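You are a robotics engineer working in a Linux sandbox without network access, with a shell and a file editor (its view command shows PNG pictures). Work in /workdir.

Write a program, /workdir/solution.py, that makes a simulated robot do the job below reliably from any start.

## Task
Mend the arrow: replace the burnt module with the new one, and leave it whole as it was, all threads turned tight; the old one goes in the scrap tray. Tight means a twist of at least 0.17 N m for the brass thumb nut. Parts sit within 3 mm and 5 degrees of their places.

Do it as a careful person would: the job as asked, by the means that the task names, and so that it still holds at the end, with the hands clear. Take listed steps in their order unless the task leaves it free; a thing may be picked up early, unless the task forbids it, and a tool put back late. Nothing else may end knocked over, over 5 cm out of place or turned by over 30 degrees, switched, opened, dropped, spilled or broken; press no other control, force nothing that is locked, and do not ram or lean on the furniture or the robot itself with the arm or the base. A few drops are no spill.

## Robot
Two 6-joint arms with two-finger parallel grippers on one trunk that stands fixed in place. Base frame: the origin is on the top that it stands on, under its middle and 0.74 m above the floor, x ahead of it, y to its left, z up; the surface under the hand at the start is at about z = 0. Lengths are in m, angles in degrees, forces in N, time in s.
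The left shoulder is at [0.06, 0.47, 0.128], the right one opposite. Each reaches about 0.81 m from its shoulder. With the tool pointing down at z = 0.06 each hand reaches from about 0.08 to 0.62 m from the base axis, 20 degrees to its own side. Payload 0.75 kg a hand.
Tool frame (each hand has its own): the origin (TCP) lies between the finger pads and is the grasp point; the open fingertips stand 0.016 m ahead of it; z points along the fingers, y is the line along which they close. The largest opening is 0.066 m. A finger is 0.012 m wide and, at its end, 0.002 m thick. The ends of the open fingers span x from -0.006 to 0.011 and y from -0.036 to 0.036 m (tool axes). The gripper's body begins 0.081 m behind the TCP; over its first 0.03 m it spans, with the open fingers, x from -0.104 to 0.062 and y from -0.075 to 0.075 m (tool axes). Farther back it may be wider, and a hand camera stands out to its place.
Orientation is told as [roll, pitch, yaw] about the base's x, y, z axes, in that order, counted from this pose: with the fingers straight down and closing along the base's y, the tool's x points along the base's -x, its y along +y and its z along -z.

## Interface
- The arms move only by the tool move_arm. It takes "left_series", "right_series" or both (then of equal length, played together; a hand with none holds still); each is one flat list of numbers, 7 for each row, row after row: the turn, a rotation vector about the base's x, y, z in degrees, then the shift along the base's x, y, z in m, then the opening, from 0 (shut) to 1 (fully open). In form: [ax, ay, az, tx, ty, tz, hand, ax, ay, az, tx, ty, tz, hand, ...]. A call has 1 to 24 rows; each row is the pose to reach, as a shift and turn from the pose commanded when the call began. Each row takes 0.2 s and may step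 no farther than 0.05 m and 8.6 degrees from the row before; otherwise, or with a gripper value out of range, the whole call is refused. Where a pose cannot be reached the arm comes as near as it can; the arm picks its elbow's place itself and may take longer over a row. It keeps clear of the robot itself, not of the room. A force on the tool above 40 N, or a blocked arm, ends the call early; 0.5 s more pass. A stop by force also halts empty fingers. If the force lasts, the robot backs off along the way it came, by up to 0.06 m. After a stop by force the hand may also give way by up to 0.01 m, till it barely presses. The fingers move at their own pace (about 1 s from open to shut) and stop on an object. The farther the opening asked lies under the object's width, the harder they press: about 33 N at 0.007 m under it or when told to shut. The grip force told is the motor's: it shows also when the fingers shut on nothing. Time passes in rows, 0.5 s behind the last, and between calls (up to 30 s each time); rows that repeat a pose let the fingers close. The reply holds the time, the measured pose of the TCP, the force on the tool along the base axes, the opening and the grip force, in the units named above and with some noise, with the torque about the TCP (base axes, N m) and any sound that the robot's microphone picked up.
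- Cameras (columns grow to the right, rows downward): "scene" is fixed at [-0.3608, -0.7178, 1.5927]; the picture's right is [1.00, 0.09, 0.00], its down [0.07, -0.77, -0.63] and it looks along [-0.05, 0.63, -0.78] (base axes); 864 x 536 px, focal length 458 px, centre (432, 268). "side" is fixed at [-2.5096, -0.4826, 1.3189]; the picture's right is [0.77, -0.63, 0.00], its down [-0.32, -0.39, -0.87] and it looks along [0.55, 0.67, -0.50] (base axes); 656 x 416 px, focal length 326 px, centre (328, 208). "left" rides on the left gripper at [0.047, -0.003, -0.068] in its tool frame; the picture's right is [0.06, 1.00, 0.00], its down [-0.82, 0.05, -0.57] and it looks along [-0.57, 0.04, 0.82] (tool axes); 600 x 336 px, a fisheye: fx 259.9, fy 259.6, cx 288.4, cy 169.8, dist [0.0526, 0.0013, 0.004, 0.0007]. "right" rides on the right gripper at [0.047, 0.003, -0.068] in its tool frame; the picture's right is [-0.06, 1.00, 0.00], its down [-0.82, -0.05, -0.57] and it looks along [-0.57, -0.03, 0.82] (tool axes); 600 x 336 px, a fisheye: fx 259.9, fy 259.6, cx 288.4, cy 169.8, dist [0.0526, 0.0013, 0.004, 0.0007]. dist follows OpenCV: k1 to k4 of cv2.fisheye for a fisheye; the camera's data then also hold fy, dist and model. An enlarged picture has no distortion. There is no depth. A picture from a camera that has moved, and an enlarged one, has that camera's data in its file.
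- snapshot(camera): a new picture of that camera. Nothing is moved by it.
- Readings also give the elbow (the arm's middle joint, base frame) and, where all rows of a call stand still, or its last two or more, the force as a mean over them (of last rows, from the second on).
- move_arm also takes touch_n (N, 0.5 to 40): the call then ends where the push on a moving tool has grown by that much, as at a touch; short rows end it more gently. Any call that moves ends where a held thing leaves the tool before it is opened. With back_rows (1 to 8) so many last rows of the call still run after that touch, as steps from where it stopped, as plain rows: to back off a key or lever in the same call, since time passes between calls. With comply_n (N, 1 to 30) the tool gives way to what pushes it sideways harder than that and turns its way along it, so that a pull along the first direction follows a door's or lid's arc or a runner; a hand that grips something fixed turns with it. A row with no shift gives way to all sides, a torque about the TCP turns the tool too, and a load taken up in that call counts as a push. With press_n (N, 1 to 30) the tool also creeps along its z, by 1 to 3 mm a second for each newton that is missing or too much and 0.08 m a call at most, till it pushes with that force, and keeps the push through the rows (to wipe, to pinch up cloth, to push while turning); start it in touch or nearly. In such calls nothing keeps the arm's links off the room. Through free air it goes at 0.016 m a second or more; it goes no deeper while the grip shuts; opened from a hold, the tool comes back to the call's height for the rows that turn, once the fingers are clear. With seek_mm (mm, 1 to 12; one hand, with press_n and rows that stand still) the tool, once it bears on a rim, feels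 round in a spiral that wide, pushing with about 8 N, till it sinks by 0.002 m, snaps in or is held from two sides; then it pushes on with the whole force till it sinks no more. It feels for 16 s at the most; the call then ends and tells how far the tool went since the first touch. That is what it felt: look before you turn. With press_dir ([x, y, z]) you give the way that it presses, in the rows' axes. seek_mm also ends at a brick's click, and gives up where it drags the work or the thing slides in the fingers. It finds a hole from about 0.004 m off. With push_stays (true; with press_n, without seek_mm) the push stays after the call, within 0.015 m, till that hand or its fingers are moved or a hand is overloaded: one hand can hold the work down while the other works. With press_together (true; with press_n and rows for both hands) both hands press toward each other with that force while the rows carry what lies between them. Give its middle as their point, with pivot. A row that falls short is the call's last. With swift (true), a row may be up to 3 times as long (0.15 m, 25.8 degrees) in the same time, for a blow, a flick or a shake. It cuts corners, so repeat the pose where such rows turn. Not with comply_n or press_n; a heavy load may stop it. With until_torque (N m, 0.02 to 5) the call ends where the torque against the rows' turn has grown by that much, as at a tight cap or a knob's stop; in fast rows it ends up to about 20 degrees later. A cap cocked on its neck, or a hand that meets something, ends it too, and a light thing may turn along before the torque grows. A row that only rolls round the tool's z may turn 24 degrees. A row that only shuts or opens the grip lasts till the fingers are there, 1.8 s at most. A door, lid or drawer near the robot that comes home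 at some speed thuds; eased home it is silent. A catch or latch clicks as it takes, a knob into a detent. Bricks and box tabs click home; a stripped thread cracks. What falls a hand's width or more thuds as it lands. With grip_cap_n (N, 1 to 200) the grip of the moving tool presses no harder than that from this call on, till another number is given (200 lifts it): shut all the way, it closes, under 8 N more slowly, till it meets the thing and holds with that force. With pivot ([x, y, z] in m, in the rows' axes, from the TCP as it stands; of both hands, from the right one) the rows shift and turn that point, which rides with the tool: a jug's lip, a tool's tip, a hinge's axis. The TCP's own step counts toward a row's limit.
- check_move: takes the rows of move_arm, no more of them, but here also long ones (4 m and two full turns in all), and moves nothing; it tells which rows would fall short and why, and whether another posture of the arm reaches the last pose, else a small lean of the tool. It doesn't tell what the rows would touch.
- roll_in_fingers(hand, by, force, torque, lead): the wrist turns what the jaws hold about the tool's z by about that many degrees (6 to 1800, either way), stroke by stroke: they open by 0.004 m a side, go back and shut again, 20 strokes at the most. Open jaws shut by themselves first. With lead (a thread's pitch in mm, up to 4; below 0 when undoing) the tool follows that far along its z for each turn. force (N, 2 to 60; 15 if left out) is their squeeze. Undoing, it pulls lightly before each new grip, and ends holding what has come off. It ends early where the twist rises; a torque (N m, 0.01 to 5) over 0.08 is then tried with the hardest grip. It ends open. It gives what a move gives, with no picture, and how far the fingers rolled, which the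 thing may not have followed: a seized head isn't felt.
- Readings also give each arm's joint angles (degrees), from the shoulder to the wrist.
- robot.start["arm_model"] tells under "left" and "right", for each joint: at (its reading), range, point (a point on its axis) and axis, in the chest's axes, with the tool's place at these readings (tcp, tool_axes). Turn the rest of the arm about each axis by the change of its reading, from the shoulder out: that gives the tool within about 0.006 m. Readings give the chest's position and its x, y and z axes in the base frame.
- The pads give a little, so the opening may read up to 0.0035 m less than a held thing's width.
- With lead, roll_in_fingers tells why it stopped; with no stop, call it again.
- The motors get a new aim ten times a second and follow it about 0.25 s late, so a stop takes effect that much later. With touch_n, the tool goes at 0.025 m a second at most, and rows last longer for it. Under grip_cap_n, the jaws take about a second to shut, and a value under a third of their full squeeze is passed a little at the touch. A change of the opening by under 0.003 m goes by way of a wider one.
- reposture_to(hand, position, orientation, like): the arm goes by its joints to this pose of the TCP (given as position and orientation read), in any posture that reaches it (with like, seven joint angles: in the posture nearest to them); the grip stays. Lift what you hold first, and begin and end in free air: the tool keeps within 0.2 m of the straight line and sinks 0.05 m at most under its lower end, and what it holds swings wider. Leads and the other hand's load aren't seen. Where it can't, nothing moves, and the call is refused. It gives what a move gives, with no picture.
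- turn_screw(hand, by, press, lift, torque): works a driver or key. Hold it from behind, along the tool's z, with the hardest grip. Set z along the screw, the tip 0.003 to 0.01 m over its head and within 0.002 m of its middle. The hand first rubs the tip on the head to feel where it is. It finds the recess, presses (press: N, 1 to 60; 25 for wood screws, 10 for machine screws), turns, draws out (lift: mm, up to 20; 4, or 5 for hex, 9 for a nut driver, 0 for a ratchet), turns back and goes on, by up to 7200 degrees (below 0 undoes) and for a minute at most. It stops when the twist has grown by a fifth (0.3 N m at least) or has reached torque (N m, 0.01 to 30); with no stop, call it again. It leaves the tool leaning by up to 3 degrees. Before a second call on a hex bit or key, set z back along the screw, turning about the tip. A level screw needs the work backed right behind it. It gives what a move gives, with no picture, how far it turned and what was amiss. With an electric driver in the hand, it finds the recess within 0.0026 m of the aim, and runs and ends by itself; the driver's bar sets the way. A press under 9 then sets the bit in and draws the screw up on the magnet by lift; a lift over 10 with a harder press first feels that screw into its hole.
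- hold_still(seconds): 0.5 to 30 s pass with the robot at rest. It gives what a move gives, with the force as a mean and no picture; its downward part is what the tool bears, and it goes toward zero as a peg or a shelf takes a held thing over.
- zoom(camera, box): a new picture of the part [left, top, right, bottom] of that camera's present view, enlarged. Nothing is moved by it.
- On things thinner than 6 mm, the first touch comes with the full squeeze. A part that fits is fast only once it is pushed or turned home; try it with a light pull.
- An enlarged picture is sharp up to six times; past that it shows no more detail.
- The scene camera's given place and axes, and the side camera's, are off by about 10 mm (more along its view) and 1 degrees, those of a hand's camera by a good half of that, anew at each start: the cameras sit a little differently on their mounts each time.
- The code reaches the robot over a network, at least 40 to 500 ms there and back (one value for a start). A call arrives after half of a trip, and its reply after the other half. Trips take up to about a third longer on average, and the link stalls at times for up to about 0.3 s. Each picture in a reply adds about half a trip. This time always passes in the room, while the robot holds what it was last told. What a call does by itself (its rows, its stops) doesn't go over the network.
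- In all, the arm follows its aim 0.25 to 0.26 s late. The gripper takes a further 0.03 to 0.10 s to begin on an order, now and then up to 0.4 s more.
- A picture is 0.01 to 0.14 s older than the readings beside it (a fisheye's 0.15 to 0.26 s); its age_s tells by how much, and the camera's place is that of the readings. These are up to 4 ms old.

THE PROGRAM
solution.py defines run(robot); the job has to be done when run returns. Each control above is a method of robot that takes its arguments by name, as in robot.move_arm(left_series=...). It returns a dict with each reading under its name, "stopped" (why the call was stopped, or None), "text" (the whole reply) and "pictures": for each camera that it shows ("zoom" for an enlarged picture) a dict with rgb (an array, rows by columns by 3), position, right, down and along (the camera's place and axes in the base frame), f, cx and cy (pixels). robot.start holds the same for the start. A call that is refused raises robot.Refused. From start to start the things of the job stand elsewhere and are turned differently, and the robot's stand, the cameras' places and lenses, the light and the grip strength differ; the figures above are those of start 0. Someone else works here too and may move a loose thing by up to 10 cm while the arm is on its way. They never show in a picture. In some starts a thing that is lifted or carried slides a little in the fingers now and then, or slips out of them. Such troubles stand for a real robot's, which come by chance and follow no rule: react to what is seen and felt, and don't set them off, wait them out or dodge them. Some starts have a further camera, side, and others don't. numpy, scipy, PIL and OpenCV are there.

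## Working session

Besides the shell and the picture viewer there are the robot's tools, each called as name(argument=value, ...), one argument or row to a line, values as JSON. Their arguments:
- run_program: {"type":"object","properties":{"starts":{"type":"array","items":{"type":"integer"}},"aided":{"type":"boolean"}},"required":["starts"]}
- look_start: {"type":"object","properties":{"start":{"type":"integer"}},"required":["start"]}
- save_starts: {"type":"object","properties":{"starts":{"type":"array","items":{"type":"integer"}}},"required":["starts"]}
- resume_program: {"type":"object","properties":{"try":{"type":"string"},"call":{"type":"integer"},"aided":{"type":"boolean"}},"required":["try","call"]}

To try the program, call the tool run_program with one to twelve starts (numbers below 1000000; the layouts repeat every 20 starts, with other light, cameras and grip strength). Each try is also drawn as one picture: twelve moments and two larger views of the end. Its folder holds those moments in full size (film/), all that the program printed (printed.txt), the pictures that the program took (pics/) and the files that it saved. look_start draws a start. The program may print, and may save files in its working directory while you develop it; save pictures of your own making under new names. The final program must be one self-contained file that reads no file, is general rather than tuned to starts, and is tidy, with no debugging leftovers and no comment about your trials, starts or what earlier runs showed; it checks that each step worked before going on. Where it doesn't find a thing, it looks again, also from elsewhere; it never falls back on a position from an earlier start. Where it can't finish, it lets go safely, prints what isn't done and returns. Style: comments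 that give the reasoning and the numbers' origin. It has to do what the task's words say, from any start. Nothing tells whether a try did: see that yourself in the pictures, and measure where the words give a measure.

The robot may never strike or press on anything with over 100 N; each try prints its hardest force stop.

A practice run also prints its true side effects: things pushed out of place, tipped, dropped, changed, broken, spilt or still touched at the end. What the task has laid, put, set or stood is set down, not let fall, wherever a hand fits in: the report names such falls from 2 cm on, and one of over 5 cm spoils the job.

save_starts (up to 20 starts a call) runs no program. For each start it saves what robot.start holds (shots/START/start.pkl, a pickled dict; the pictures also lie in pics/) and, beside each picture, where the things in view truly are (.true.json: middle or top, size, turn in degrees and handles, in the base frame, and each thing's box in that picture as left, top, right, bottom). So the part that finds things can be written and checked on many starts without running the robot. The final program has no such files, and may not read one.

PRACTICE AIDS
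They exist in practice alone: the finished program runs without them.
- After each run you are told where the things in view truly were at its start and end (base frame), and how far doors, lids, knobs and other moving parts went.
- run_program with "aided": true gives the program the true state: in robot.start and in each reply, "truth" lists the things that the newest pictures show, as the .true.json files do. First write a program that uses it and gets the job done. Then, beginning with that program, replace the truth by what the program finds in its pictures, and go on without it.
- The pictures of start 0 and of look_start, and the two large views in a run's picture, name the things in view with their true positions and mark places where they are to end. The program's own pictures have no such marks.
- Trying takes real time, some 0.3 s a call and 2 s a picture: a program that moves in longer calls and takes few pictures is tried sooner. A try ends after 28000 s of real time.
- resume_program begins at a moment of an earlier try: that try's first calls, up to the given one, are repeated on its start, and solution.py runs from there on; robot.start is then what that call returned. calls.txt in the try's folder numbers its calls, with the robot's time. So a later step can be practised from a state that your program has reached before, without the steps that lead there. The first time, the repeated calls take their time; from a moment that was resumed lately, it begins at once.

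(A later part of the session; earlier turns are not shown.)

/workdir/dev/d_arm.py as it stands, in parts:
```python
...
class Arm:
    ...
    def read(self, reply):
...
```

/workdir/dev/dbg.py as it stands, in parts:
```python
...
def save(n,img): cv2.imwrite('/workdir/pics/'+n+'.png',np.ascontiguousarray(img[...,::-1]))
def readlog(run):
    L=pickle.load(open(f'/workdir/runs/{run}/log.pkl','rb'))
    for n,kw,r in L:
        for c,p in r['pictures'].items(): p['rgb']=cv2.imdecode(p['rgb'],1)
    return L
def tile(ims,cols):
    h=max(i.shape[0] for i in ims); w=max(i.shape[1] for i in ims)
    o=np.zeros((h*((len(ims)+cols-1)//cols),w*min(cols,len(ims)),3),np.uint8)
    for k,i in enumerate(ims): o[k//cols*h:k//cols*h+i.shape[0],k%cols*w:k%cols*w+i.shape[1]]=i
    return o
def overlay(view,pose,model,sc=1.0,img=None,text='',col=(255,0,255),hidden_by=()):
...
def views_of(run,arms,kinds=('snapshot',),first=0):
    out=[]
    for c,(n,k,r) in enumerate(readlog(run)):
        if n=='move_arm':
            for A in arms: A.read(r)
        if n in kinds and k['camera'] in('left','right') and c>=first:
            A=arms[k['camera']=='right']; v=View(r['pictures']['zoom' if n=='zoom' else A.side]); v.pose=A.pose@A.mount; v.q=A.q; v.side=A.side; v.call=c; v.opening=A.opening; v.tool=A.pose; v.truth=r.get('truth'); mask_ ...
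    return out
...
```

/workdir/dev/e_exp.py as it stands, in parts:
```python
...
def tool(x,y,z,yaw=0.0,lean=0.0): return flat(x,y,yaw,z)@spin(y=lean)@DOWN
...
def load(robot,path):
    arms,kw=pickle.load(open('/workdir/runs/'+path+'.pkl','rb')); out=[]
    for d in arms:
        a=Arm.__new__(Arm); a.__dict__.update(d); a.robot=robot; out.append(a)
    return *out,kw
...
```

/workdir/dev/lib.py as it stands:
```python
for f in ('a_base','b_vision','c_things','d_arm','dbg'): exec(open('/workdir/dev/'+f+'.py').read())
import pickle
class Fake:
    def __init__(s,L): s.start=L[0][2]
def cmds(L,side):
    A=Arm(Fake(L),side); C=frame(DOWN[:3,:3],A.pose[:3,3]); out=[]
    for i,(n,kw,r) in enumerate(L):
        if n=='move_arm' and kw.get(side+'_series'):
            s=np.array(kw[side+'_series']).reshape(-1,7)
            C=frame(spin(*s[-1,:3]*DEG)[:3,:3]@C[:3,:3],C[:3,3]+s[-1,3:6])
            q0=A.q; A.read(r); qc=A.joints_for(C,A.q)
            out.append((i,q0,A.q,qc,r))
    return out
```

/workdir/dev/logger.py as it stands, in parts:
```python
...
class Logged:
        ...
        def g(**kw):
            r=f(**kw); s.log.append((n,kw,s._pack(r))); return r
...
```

```bash
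cd /workdir/dev; cat > t22.py <<'E'
exec(open('lib.py').read())
for run,rng in (('016_start16',range(0,47)),('019_start16',range(0,9))):
  Lg=readlog(run)
  for i in rng:
    n,kw,r=Lg[i]
    if n not in('move_arm','start'): continue
    s=np.array(kw.get('right_series') or kw.get('left_series') or [0]*7).reshape(-1,7)
    print(i,[k[0] for k in kw],len(s),s[-1]*[1,1,1,1000,1000,1000,1],r.get('stopped'),r['right_position'],r['right_joint angles'],r['right_wrist_force'],[l for l in r['text'].split('\n') if not l.startswith(('left','right','chest','clock'))])
E
python3 t22.py; cat ../runs/019_start16/calls.txt | sed -n 205,265p | cut -c1-200
```

```text
0 [] 1 [0 0 0 0 0 0 0] None [0.3056, 0.0544, 0.0994] [53.2, 36.1, 0.0, 70.0, 41.6, 61.9, 104.1] [-5.3, -7.1, -0.8] ['taken']
1 ['r'] 24 [ 17.28 -84.93  99.97 -42.6  -18.44   4.99   0.  ] None [0.2689, 0.0345, 0.096] [62.2, 22.9, 0.0, 90.0, 23.2, 39.9, -9.3] [6.1, 9.8, -1.6] []
2 ['r'] 11 [ -3.99 -36.66  41.77 -12.59  -8.3   -1.47   0.  ] None [0.2563, 0.0264, 0.0958] [66.2, 19.1, 0.0, 96.4, 11.1, 32.0, -52.2] [4.7, 9.0, -1.4] []
3 ['r'] 8 [ -0.7   -0.19  -1.67   2.27   0.34 -61.27   0.  ] None [0.2582, 0.0264, 0.0471] [66.5, 23.6, 0.0, 100.1, 11.8, 23.1, -52.7] [0.2, 0.4, 3.5] []
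4 ['r'] 2 [ 0.5  -0.51  0.24  1.    1.55  1.24  0.  ] None [0.2593, 0.0272, 0.0473] [66.5, 23.6, 0.0, 100.2, 11.3, 22.6, -52.7] [-0.9, -1.0, 2.9] []
5 ['r'] 2 [ 0.22  0.13 -0.26  0.07  0.29 -1.92  0.  ] None [0.2599, 0.0284, 0.0464] [66.5, 23.8, 0.0, 100.3, 11.7, 21.8, -52.8] [-0.4, 0.4, 2.9] []
7 ['r'] 7 [ -0.59   0.34  -0.57  -0.33  -0.28 -13.52   0.  ] None [0.2599, 0.0276, 0.0334] [66.6, 25.2, 0.0, 100.7, 11.9, 20.4, -52.8] [2.0, -0.2, 3.0] []
8 ['r'] 4 [-1.25  0.55  0.05 -2.   -4.38 -9.43  0.  ] None [0.2598, 0.0275, 0.0308] [66.6, 25.4, 0.0, 100.8, 11.7, 20.4, -52.3] [0.7, -0.6, 8.4] []
9 ['r'] 4 [-1.25  0.55  0.05 -2.06 -4.53 -9.28  0.  ] None [0.2599, 0.0274, 0.0307] [66.6, 25.4, 0.0, 100.8, 11.6, 20.2, -52.3] [1.0, 0.6, 13.1] []
10 ['r'] 4 [-1.25  0.55  0.04 -2.12 -4.69 -9.15  0.  ] None [0.2601, 0.0272, 0.0306] [66.6, 25.4, 0.0, 101.1, 11.6, 19.8, -52.3] [1.2, 1.7, 13.7] []
11 ['r'] 4 [-1.25  0.55  0.04 -2.19 -4.85 -9.    0.  ] None [0.2601, 0.0272, 0.0305] [66.6, 25.4, 0.0, 101.1, 11.8, 19.8, -52.5] [0.7, 0.4, 20.5] []
12 ['r'] 4 [-1.25  0.55  0.04 -2.25 -5.   -8.86  0.  ] None [0.2602, 0.0272, 0.0304] [66.6, 25.4, 0.0, 101.1, 11.6, 19.8, -52.5] [3.1, 4.8, 25.4] []
13 ['r'] 4 [-1.25  0.55  0.04 -2.32 -5.15 -8.71  0.  ] None [0.2605, 0.0269, 0.0304] [66.6, 25.4, 0.0, 101.1, 11.8, 19.7, -52.7] [2.4, 5.5, 33.0] []
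14 ['r'] 4 [-1.25  0.55  0.04 -2.38 -5.3  -8.56  0.  ] None [0.2605, 0.0268, 0.0303] [66.6, 25.4, 0.0, 101.1, 11.7, 19.6, -52.7] [1.7, 5.8, 35.6] []
15 ['r'] 4 [-1.25  0.55  0.04 -2.44 -5.44 -8.4   0.  ] None [0.2606, 0.0267, 0.0301] [66.7, 25.4, 0.0, 101.1, 11.1, 19.6, -52.4] [1.7, 3.9, 39.9] []
17 ['l'] 24 [ -29.46  -10.83 -119.92   43.29 -172.8   -81.14    0.6 ] None [0.2631, 0.0269, 0.032] [66.3, 25.3, 0.0, 100.9, 11.6, 19.8, -52.8] [-0.5, 0.7, 0.2] []
18 ['l'] 7 [-12.02  -2.33 -21.71   9.19 -35.4  -16.09   0.6 ] None [0.2629, 0.0268, 0.0318] [66.3, 25.3, 0.0, 100.9, 11.6, 19.8, -52.8] [0.4, 0.3, 0.2] []
19 ['l'] 10 [  0.4    0.94  -0.44  -4.73 -60.57 -39.16   0.6 ] None [0.2626, 0.0267, 0.0316] [66.3, 25.3, 0.0, 101.0, 11.6, 19.8, -52.8] [0.5, 0.5, 0.0] []
20 ['l'] 2 [-1.29 -1.63 -0.58  2.54 -1.15 10.27  0.6 ] None [0.2626, 0.0266, 0.0315] [66.4, 25.3, 0.0, 101.0, 11.6, 19.8, -52.8] [0.4, 0.1, 0.9] []
21 ['l'] 2 [ 0.37  0.27  0.37 -0.44  0.52  0.05  0.6 ] None [0.2625, 0.0266, 0.0314] [66.4, 25.3, 0.0, 101.0, 11.6, 19.8, -52.8] [1.0, -1.1, 0.9] []
22 ['l'] 2 [ 0.18  0.1  -0.09 -0.39  0.67 -0.02  0.6 ] None [0.2625, 0.0265, 0.0314] [66.4, 25.3, 0.0, 101.0, 11.6, 19.8, -52.8] [0.5, -0.1, 1.6] []
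23 ['l'] 2 [ 0.2   0.17 -0.03 -0.55  0.64  0.08  0.6 ] None [0.2625, 0.0265, 0.0314] [66.4, 25.3, 0.0, 101.0, 11.6, 19.8, -52.8] [-0.2, 0.2, 0.6] []
24 ['l'] 2 [  1.07   0.76   0.31  -0.47   1.17 -11.27   0.6 ] None [0.2624, 0.0266, 0.0314] [66.4, 25.3, 0.0, 101.0, 11.6, 19.8, -52.8] [1.2, 0.7, 1.8] []
25 ['l'] 2 [-1.11 -1.   -0.15  1.93 -2.15 12.8   0.6 ] None [0.2624, 0.0266, 0.0314] [66.4, 25.3, 0.0, 101.0, 11.6, 19.8, -52.8] [-0.7, 0.2, 0.7] []
27 ['l'] 11 [  0.51   1.04  -0.2   -3.94   0.6  -36.74   0.6 ] None [0.2624, 0.0266, 0.0314] [66.4, 25.3, 0.0, 101.0, 11.6, 19.8, -52.8] [0.9, -1.3, 1.1] []
28 ['l'] 2 [ 0.84  0.61  0.45 -1.37  1.74 -1.41  0.6 ] None [0.2624, 0.0266, 0.0314] [66.4, 25.3, 0.0, 101.0, 11.6, 19.8, -52.8] [-0.6, 0.0, 1.4] []
29 ['l'] 2 [ 0.2  -0.07  0.22  0.4   0.22 -0.29  0.6 ] None [0.2624, 0.0266, 0.0314] [66.4, 25.3, 0.0, 101.0, 11.6, 19.8, -52.8] [1.0, 0.2, 0.7] []
30 ['l'] 2 [-0.25 -0.32 -0.59  0.4   0.25 -0.3   0.6 ] None [0.2624, 0.0266, 0.0314] [66.4, 25.3, 0.0, 101.0, 11.6, 19.8, -52.8] [0.4, 0.1, 0.9] []
31 ['l'] 2 [-0.89 -1.16  0.38  3.33 -2.77 10.53  0.6 ] None [0.2624, 0.0266, 0.0314] [66.4, 25.3, 0.0, 101.0, 11.6, 19.8, -52.8] [0.8, -0.6, 0.2] []
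32 ['l'] 2 [ 0.03 -0.15  0.13  0.55 -0.12 -0.25  0.6 ] None [0.2624, 0.0266, 0.0314] [66.4, 25.3, 0.0, 101.0, 11.6, 19.8, -52.8] [0.6, -0.2, 1.2] []
33 ['l'] 2 [-0.55  0.13 -0.59 -0.78 -0.9   2.56  0.6 ] None [0.2623, 0.0266, 0.0314] [66.4, 25.3, 0.0, 101.0, 11.6, 19.8, -52.8] [0.9, -0.7, 0.8] []
35 ['l', 'g'] 6 [ 0.72  0.59  0.38  0.11  2.54 -5.64  0.  ] None [0.2623, 0.0266, 0.0314] [66.4, 25.3, 0.0, 101.0, 11.6, 19.8, -52.8] [0.0, -0.3, 0.0] []
37 ['l'] 3 [-0.21 -0.12  0.01  0.37 -0.64  1.78  0.  ] None [0.2623, 0.0266, 0.0314] [66.4, 25.3, 0.0, 101.0, 11.6, 19.8, -52.8] [0.2, -0.4, 1.1] ['heard: pop']
38 ['l'] 3 [-0.21 -0.12  0.01  0.37 -0.64  1.78  0.  ] None [0.2623, 0.0266, 0.0314] [66.4, 25.3, 0.0, 101.0, 11.6, 19.8, -52.8] [0.5, -0.1, 1.4] ['heard: snap']
39 ['l'] 3 [-0.21 -0.12  0.01  0.36 -0.63  1.79  0.  ] None [0.2623, 0.0266, 0.0314] [66.4, 25.3, 0.0, 101.0, 11.6, 19.8, -52.8] [0.4, -0.6, -0.3] ['heard: pop']
40 ['l'] 3 [-0.21 -0.12  0.01  0.36 -0.63  1.79  0.  ] None [0.2623, 0.0266, 0.0314] [66.4, 25.3, 0.0, 101.0, 11.6, 19.8, -52.8] [0.7, -0.5, 0.5] []
41 ['l'] 3 [-0.21 -0.12  0.01  0.35 -0.62  1.8   0.  ] None [0.2623, 0.0266, 0.0314] [66.4, 25.3, 0.0, 101.0, 11.6, 19.8, -52.8] [0.6, -0.2, 1.3] []
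42 ['l'] 3 [-0.21 -0.12  0.01  0.35 -0.61  1.8   0.  ] None [0.2623, 0.0266, 0.0314] [66.4, 25.3, 0.0, 101.0, 11.6, 19.8, -52.8] [0.2, -0.4, 0.8] []
43 ['l'] 3 [-0.21 -0.12  0.01  0.34 -0.61  1.81  0.  ] None [0.2623, 0.0266, 0.0314] [66.4, 25.3, 0.0, 101.0, 11.6, 19.8, -52.8] [0.6, 0.5, 1.6] []
44 ['l'] 3 [-0.21 -0.12  0.01  0.34 -0.6   1.81  0.  ] None [0.2623, 0.0266, 0.0314] [66.4, 25.3, 0.0, 101.0, 11.6, 19.8, -52.8] [0.1, -0.8, 1.3] []
45 ['l'] 3 [-0.22 -0.13  0.01  0.34 -0.61  1.83  0.  ] None [0.2623, 0.0266, 0.0314] [66.4, 25.3, 0.0, 101.0, 11.6, 19.8, -52.8] [0.1, -0.4, 0.9] []
0 [] 1 [0 0 0 0 0 0 0] None [0.2623, 0.0268, 0.0315] [66.4, 25.3, 0.0, 101.0, 11.6, 19.8, -52.8] [0.2, -0.1, 1.2] ['taken']
3 ['l'] 6 [ 0.52  0.25 -0.25 -0.82  1.76 14.4   0.  ] None [0.2623, 0.0268, 0.0315] [66.4, 25.3, 0.0, 101.0, 11.6, 19.8, -52.8] [-0.1, -0.4, 0.1] []
4 ['l'] 8 [  0.13  -0.33   0.1  -37.76 140.43  35.92   0.  ] None [0.2622, 0.0268, 0.0315] [66.4, 25.3, 0.0, 101.0, 11.6, 19.8, -52.8] [0.4, -0.1, 0.8] []
5 ['r'] 5 [10.62 -5.21 -0.39 21.42 39.91 75.29  0.  ] None [0.2807, 0.0653, 0.0915] [66.5, 23.9, 0.0, 94.8, 11.3, 17.1, -52.8] [1.1, 1.9, -4.5] []
6 ['r'] 7 [ 9.79 -4.55 -0.25 29.06 19.22 96.43  0.  ] None [0.3082, 0.0904, 0.1854] [64.6, 20.8, 0.0, 86.2, 14.5, 18.3, -57.1] [-0.3, 3.7, -3.4] []
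7 ['r'] 24 [ -36.08   67.16  -83.38 -120.43 -326.35   38.69    1.  ] None [0.1934, -0.2338, 0.2465] [54.7, -11.0, 0.0, 99.5, 8.2, 100.6, 37.3] [2.6, 5.8, 2.3] []
8 ['r'] 6 [-12.66  10.33 -17.14 -17.2  -48.65   9.15   1.  ] None [0.1764, -0.2834, 0.2586] [48.0, -11.9, 0.0, 101.1, 12.2, 114.2, 51.2] [3.9, 3.6, 1.0] []
205 346.5 s move_arm
206 347.9 s move_arm
207 349.2 s move_arm
208 350.6 s move_arm
209 352.0 s move_arm
210 353.4 s move_arm
211 354.7 s move_arm
212 354.9 s snapshot
213 355.3 s snapshot
214 355.7 s snapshot
215 357.8 s move_arm
216 360.1 s move_arm
217 361.9 s move_arm
218 364.0 s move_arm
219 369.6 s move_arm
220 371.6 s move_arm
221 371.8 s snapshot
222 372.2 s zoom
223 377.3 s move_arm
224 377.6 s snapshot
225 377.9 s zoom
226 380.5 s move_arm
227 380.7 s snapshot
228 383.4 s move_arm
229 385.4 s move_arm
230 388.4 s move_arm
231 388.7 s snapshot
232 389.1 s zoom
233 394.9 s move_arm
234 396.5 s move_arm
235 396.8 s snapshot
236 397.3 s zoom
237 397.8 s zoom
238 399.5 s move_arm
239 399.7 s snapshot
240 400.2 s zoom
241 400.7 s zoom
242 402.6 s move_arm
243 402.8 s snapshot
244 403.3 s zoom
245 403.7 s zoom
246 408.2 s move_arm
247 408.5 s snapshot
248 409.0 s zoom
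249 409.5 s zoom
250 413.4 s move_arm
251 413.7 s snapshot
252 414.2 s zoom
253 414.7 s zoom
254 417.8 s move_arm
255 418.0 s snapshot
256 418.6 s zoom
257 419.0 s zoom
258 424.8 s move_arm
259 425.9 s move_arm
260 428.7 s move_arm
261 428.9 s snapshot
262 429.3 s zoom
263 431.4 s move_arm
264 431.7 s snapshot
265 432.1 s zoom
```

```bash
cd /workdir/dev; cat > t22.py <<'E'
exec(open('lib.py').read()); exec(open('e_exp.py').read())
L,R,kw=load(None,'010_start16/open'); B=kw['B']
V=views_of('010_start16',(L,R),('snapshot','zoom'))
for k,v in enumerate(V): print(k,v.call,v.side,v.size,v.tool[:3,3]*1000,round(v.opening,4))
ims=[overlay(v,None,None,text=str(k)) for k,v in enumerate(V) if v.size[1]==600]
ims=[cv2.resize(i,None,fx=.6,fy=.6,interpolation=cv2.INTER_AREA) for i in ims]
save('m',tile(ims[1:],5))
E
python3 t22.py
```

```text
0 3 left [600 336] [247.55 205.19 197.23] 0.066
1 4 left [600 600] [247.55 205.19 197.23] 0.066
2 5 left [600 336] [247.55 205.19 197.23] 0.066
3 7 left [600 336] [242.83 139.58 141.48] 0.066
4 9 left [600 336] [219.01 186.93 100.22] 0.066
5 11 left [600 336] [248.12  84.34  96.42] 0.066
6 23 left [600 336] [244.26  80.54  79.37] 0.066
7 26 left [600 336] [244.32  81.77  58.12] 0.066
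8 103 left [600 600] [245.21  81.49  64.59] 0.0241
9 105 left [600 600] [244.47  82.77  81.74] 0.0241
10 108 left [600 336] [213.34  65.43  99.87] 0.0241
11 109 left [600 600] [213.34  65.43  99.87] 0.0241
12 113 left [600 336] [359.69 170.42  29.85] 0.0241
13 115 left [600 336] [360.87 169.45  18.18] 0.0241
14 117 left [600 600] [359.21 171.19  18.19] 0.0429
15 119 left [600 336] [359.88 172.51  87.4 ] 0.0429
16 121 left [600 336] [265.39  93.03  97.4 ] 0.066
17 122 left [600 600] [265.39  93.03  97.4 ] 0.066
18 125 left [600 336] [267.9   94.03  62.9 ] 0.066
19 126 left [600 600] [267.9   94.03  62.9 ] 0.066
20 129 left [600 336] [267.83  93.95  37.55] 0.066
21 131 left [600 336] [268.35  94.54  37.57] 0.0472
22 132 left [600 600] [268.35  94.54  37.57] 0.0472
23 134 left [600 600] [267.35  94.77  46.62] 0.0472
24 136 left [600 600] [268.38  93.15  61.86] 0.0472
25 138 left [600 600] [268.29  92.96  83.64] 0.0472
26 145 left [600 336] [369.71 270.62  89.18] 0.066
27 147 left [600 336] [265.62  92.32  87.54] 0.066
28 148 left [600 600] [265.62  92.32  87.54] 0.066
29 151 left [600 600] [281.16  98.66  60.28] 0.066
30 153 left [600 600] [278.06  98.61  70.3 ] 0.066
```

View /workdir/pics/m.png

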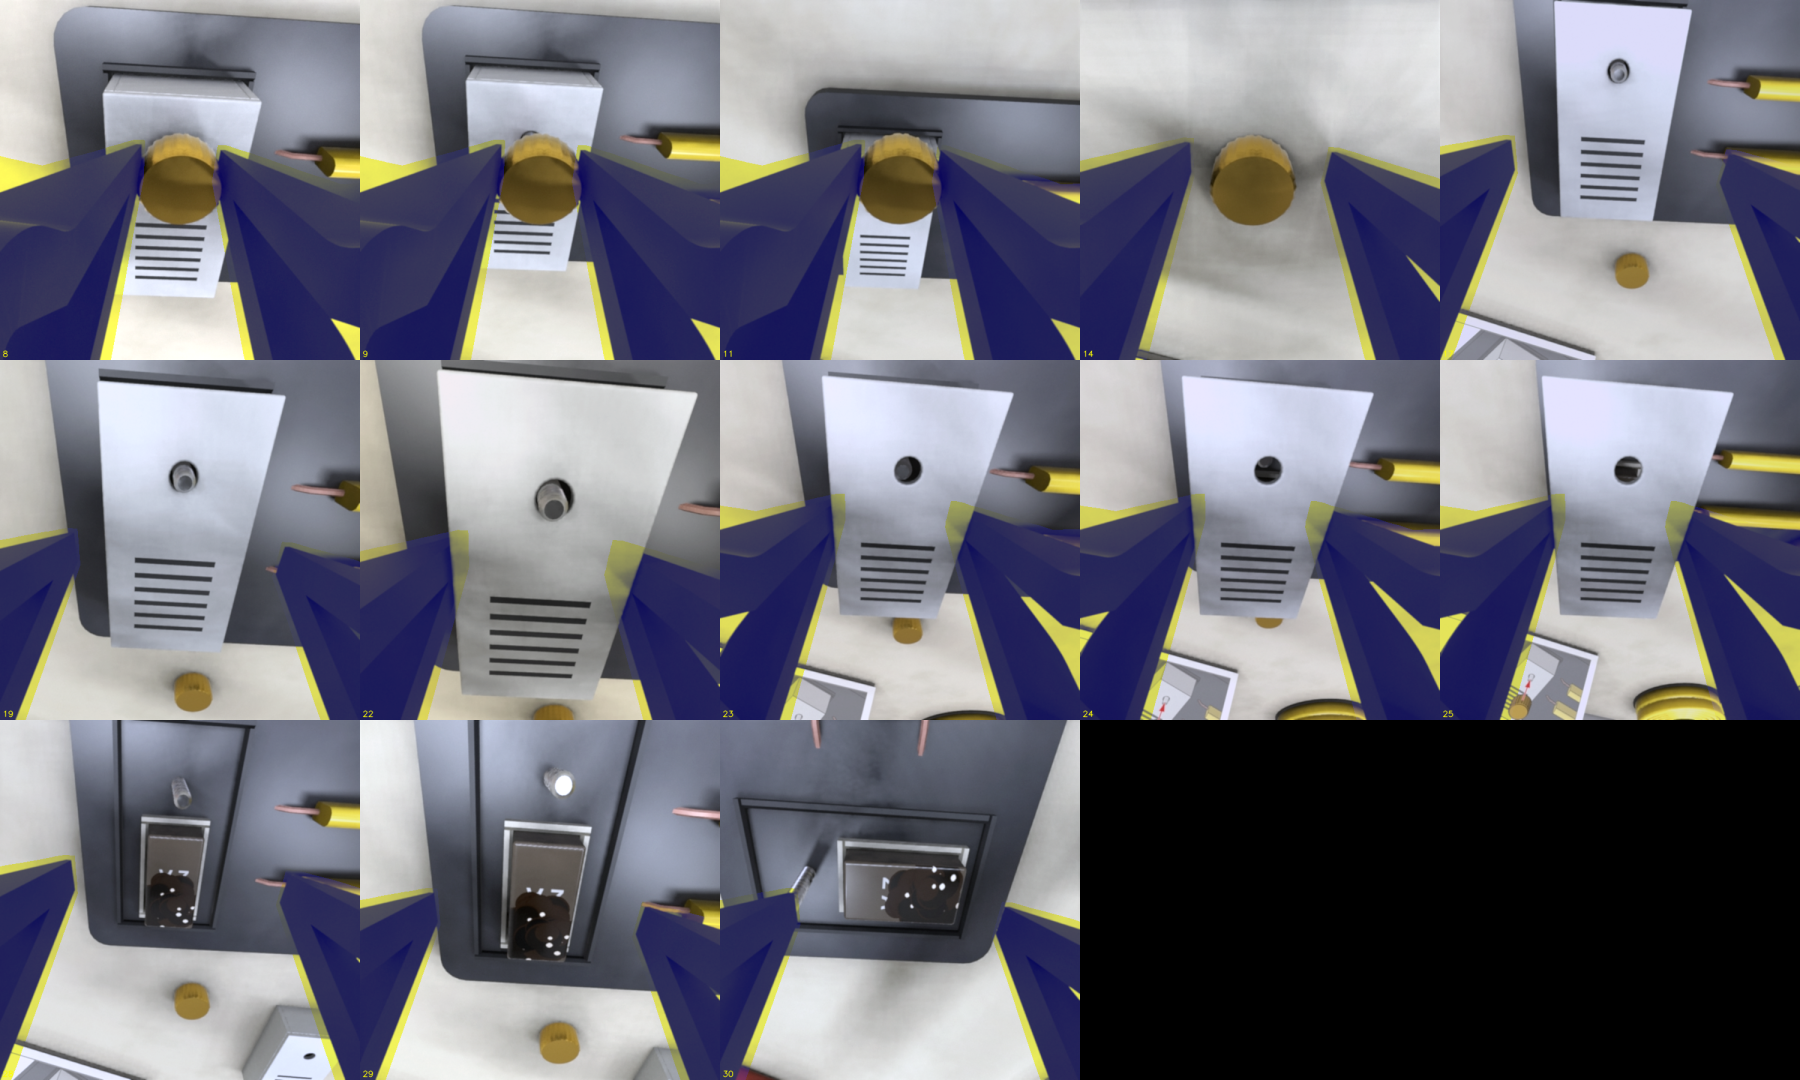

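```bash
cd /workdir/dev; cat > t22.py <<'E'
exec(open('lib.py').read()); exec(open('e_exp.py').read())
L,R,kw=load(None,'016_start16/pulled'); B=kw['B']
V=views_of('019_start16',(L,R),('snapshot','zoom'))
for v in V: v.masked[:]=False
ims=[overlay(V[k],None,None,text=str(k)) for k in (3,5,8,10,11,13,14,19,20,28,30,31,33,36,38)]
ims=[cv2.resize(i,None,fx=.6,fy=.6,interpolation=cv2.INTER_AREA) for i in ims]
save('m',tile(ims,5))
E
python3 t22.py
```

```text
(no output)
```

View /workdir/pics/m.png

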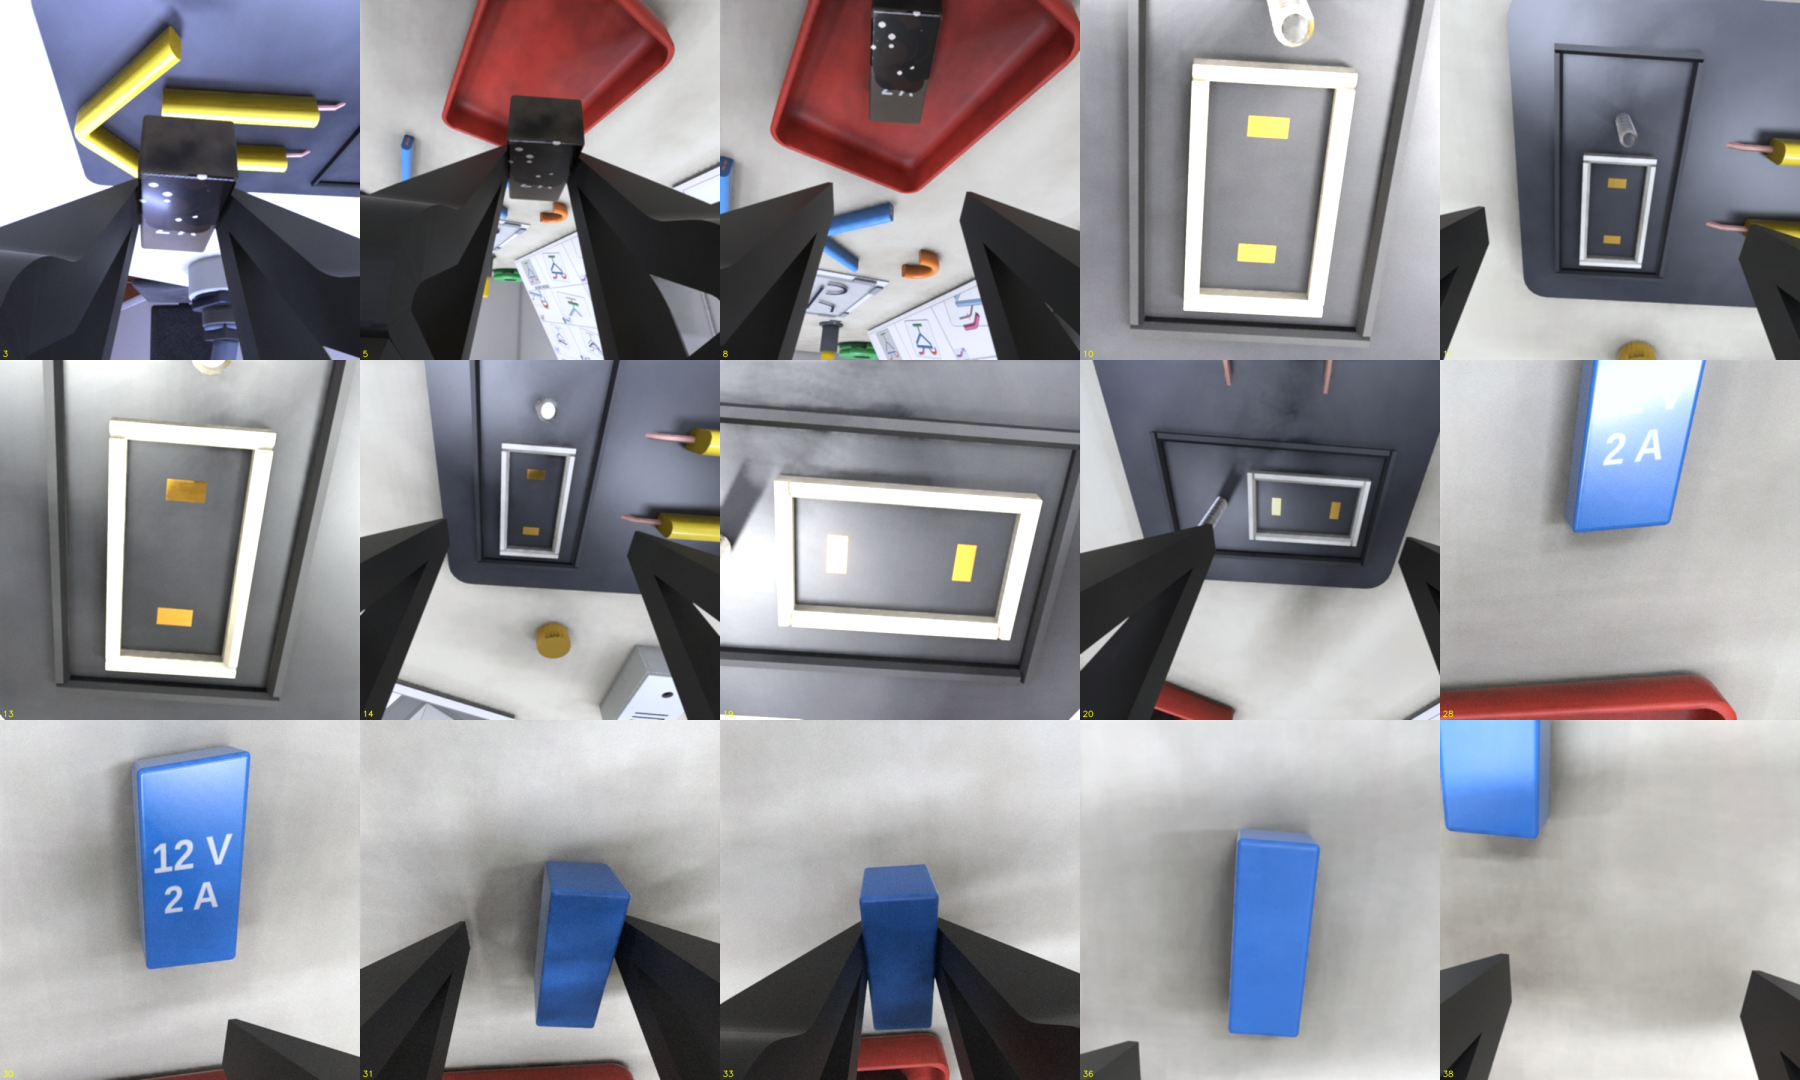

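```bash
cd /workdir/dev; cat > t22.py <<'E'
exec(open('lib.py').read()); exec(open('e_exp.py').read())
Lg=readlog('019_start16')
ims=[]
for i,(n,k,r) in enumerate(Lg):
    for c,p in r['pictures'].items():
        rgb=p['rgb'].astype(float); g=rgb.mean(2); lo,hi=np.percentile(g,[72,92])
        print(i,n,k.get('camera'),np.median(rgb[(g>=lo)&(g<=hi)],0),g.mean().round(),np.percentile(g,99),{a:b for a,b in p.items() if a in('age_s',)})
        if i in(9,10,23,24,25,27,28,29,35,36,37,49,50): ims.append(cv2.resize(p['rgb'],None,fx=.5,fy=.5,interpolation=cv2.INTER_AREA))
save('m',tile(ims,5))
E
python3 t22.py
```

```text
0 start None [177. 173. 149.] 82.0 246.66666666666666 {'age_s': 0.203}
1 snapshot left [181. 177. 152.] 83.0 249.0 {'age_s': 0.22}
2 snapshot right [171. 166. 141.] 90.0 213.66666666666666 {'age_s': 0.182}
9 snapshot left [207. 205. 177.] 91.0 233.0 {'age_s': 0.206}
10 zoom left [165. 158. 119.] 90.0 229.66666666666666 {'age_s': 0.22}
12 snapshot left [214. 213. 186.] 108.0 233.66666666666666 {'age_s': 0.214}
13 zoom left [207. 205. 179.] 107.0 242.0 {'age_s': 0.228}
15 snapshot left [208. 206. 180.] 96.0 238.0 {'age_s': 0.225}
19 snapshot left [215. 215. 189.] 117.0 234.66666666666666 {'age_s': 0.209}
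20 zoom left [217. 216. 189.] 117.0 243.67000000000309 {'age_s': 0.22}
23 snapshot left [245. 244. 215.] 136.0 254.33333333333334 {'age_s': 0.206}
24 zoom left [85. 88. 86.] 75.0 212.0 {'age_s': 0.217}
25 zoom left [211. 208. 184.] 129.0 221.0 {'age_s': 0.222}
27 snapshot left [209. 207. 181.] 111.0 229.0 {'age_s': 0.23}
28 zoom left [117. 120. 119.] 87.0 238.0 {'age_s': 0.218}
29 zoom left [199. 197. 173.] 117.0 222.66666666666666 {'age_s': 0.206}
31 snapshot left [226. 224. 196.] 120.0 254.33333333333334 {'age_s': 0.218}
32 zoom left [167. 166. 149.] 90.0 221.66666666666666 {'age_s': 0.199}
33 zoom left [215. 212. 185.] 123.0 253.33333333333334 {'age_s': 0.23}
35 snapshot left [235. 235. 207.] 131.0 248.0 {'age_s': 0.216}
36 zoom left [107. 110. 105.] 84.0 221.66666666666666 {'age_s': 0.224}
37 zoom left [229. 227. 200.] 122.0 233.0 {'age_s': 0.228}
39 snapshot left [232. 231. 204.] 119.0 247.33333333333334 {'age_s': 0.212}
40 zoom left [110. 113. 112.] 88.0 204.0 {'age_s': 0.21}
41 zoom left [217. 215. 189.] 122.0 231.33333333333334 {'age_s': 0.218}
43 snapshot left [226. 225. 198.] 127.0 245.33333333333334 {'age_s': 0.21}
44 zoom left [145. 149. 146.] 106.0 238.0 {'age_s': 0.215}
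45 zoom left [209. 207. 180.] 126.0 229.33333333333334 {'age_s': 0.223}
49 snapshot right [208. 203. 176.] 120.0 239.0 {'age_s': 0.195}
50 zoom right [210. 204. 178.] 173.0 254.0 {'age_s': 0.176}
52 snapshot right [229. 223. 193.] 136.0 254.0 {'age_s': 0.199}
53 zoom right [197. 192. 167.] 158.0 210.0 {'age_s': 0.19}
61 zoom right [195. 190. 165.] 125.0 209.66666666666666 {'age_s': 0.204}
64 snapshot right [192. 188. 163.] 111.0 221.0 {'age_s': 0.188}
65 zoom right [207. 202. 175.] 130.0 215.0 {'age_s': 0.203}
72 snapshot right [199. 194. 168.] 109.0 231.0 {'age_s': 0.191}
76 snapshot left [211. 209. 184.] 116.0 241.0 {'age_s': 0.203}
77 zoom left [192. 190. 168.] 156.0 209.0 {'age_s': 0.217}
79 snapshot left [221. 219. 193.] 126.0 251.00333333333643 {'age_s': 0.216}
80 zoom left [164. 163. 146.] 133.0 186.33333333333334 {'age_s': 0.21}
92 zoom left [175. 174. 159.] 121.0 192.66666666666666 {'age_s': 0.2}
95 snapshot left [195. 194. 172.] 109.0 242.0 {'age_s': 0.219}
96 zoom left [180. 178. 160.] 113.0 204.33333333333334 {'age_s': 0.2}
98 snapshot left [223. 222. 194.] 110.0 252.33333333333334 {'age_s': 0.227}
99 zoom left [183. 187. 174.] 108.0 238.0 {'age_s': 0.218}
111 snapshot left [228. 226. 197.] 108.0 254.0 {'age_s': 0.209}
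112 zoom left [141. 145. 141.] 89.0 208.66666666666666 {'age_s': 0.21}
```

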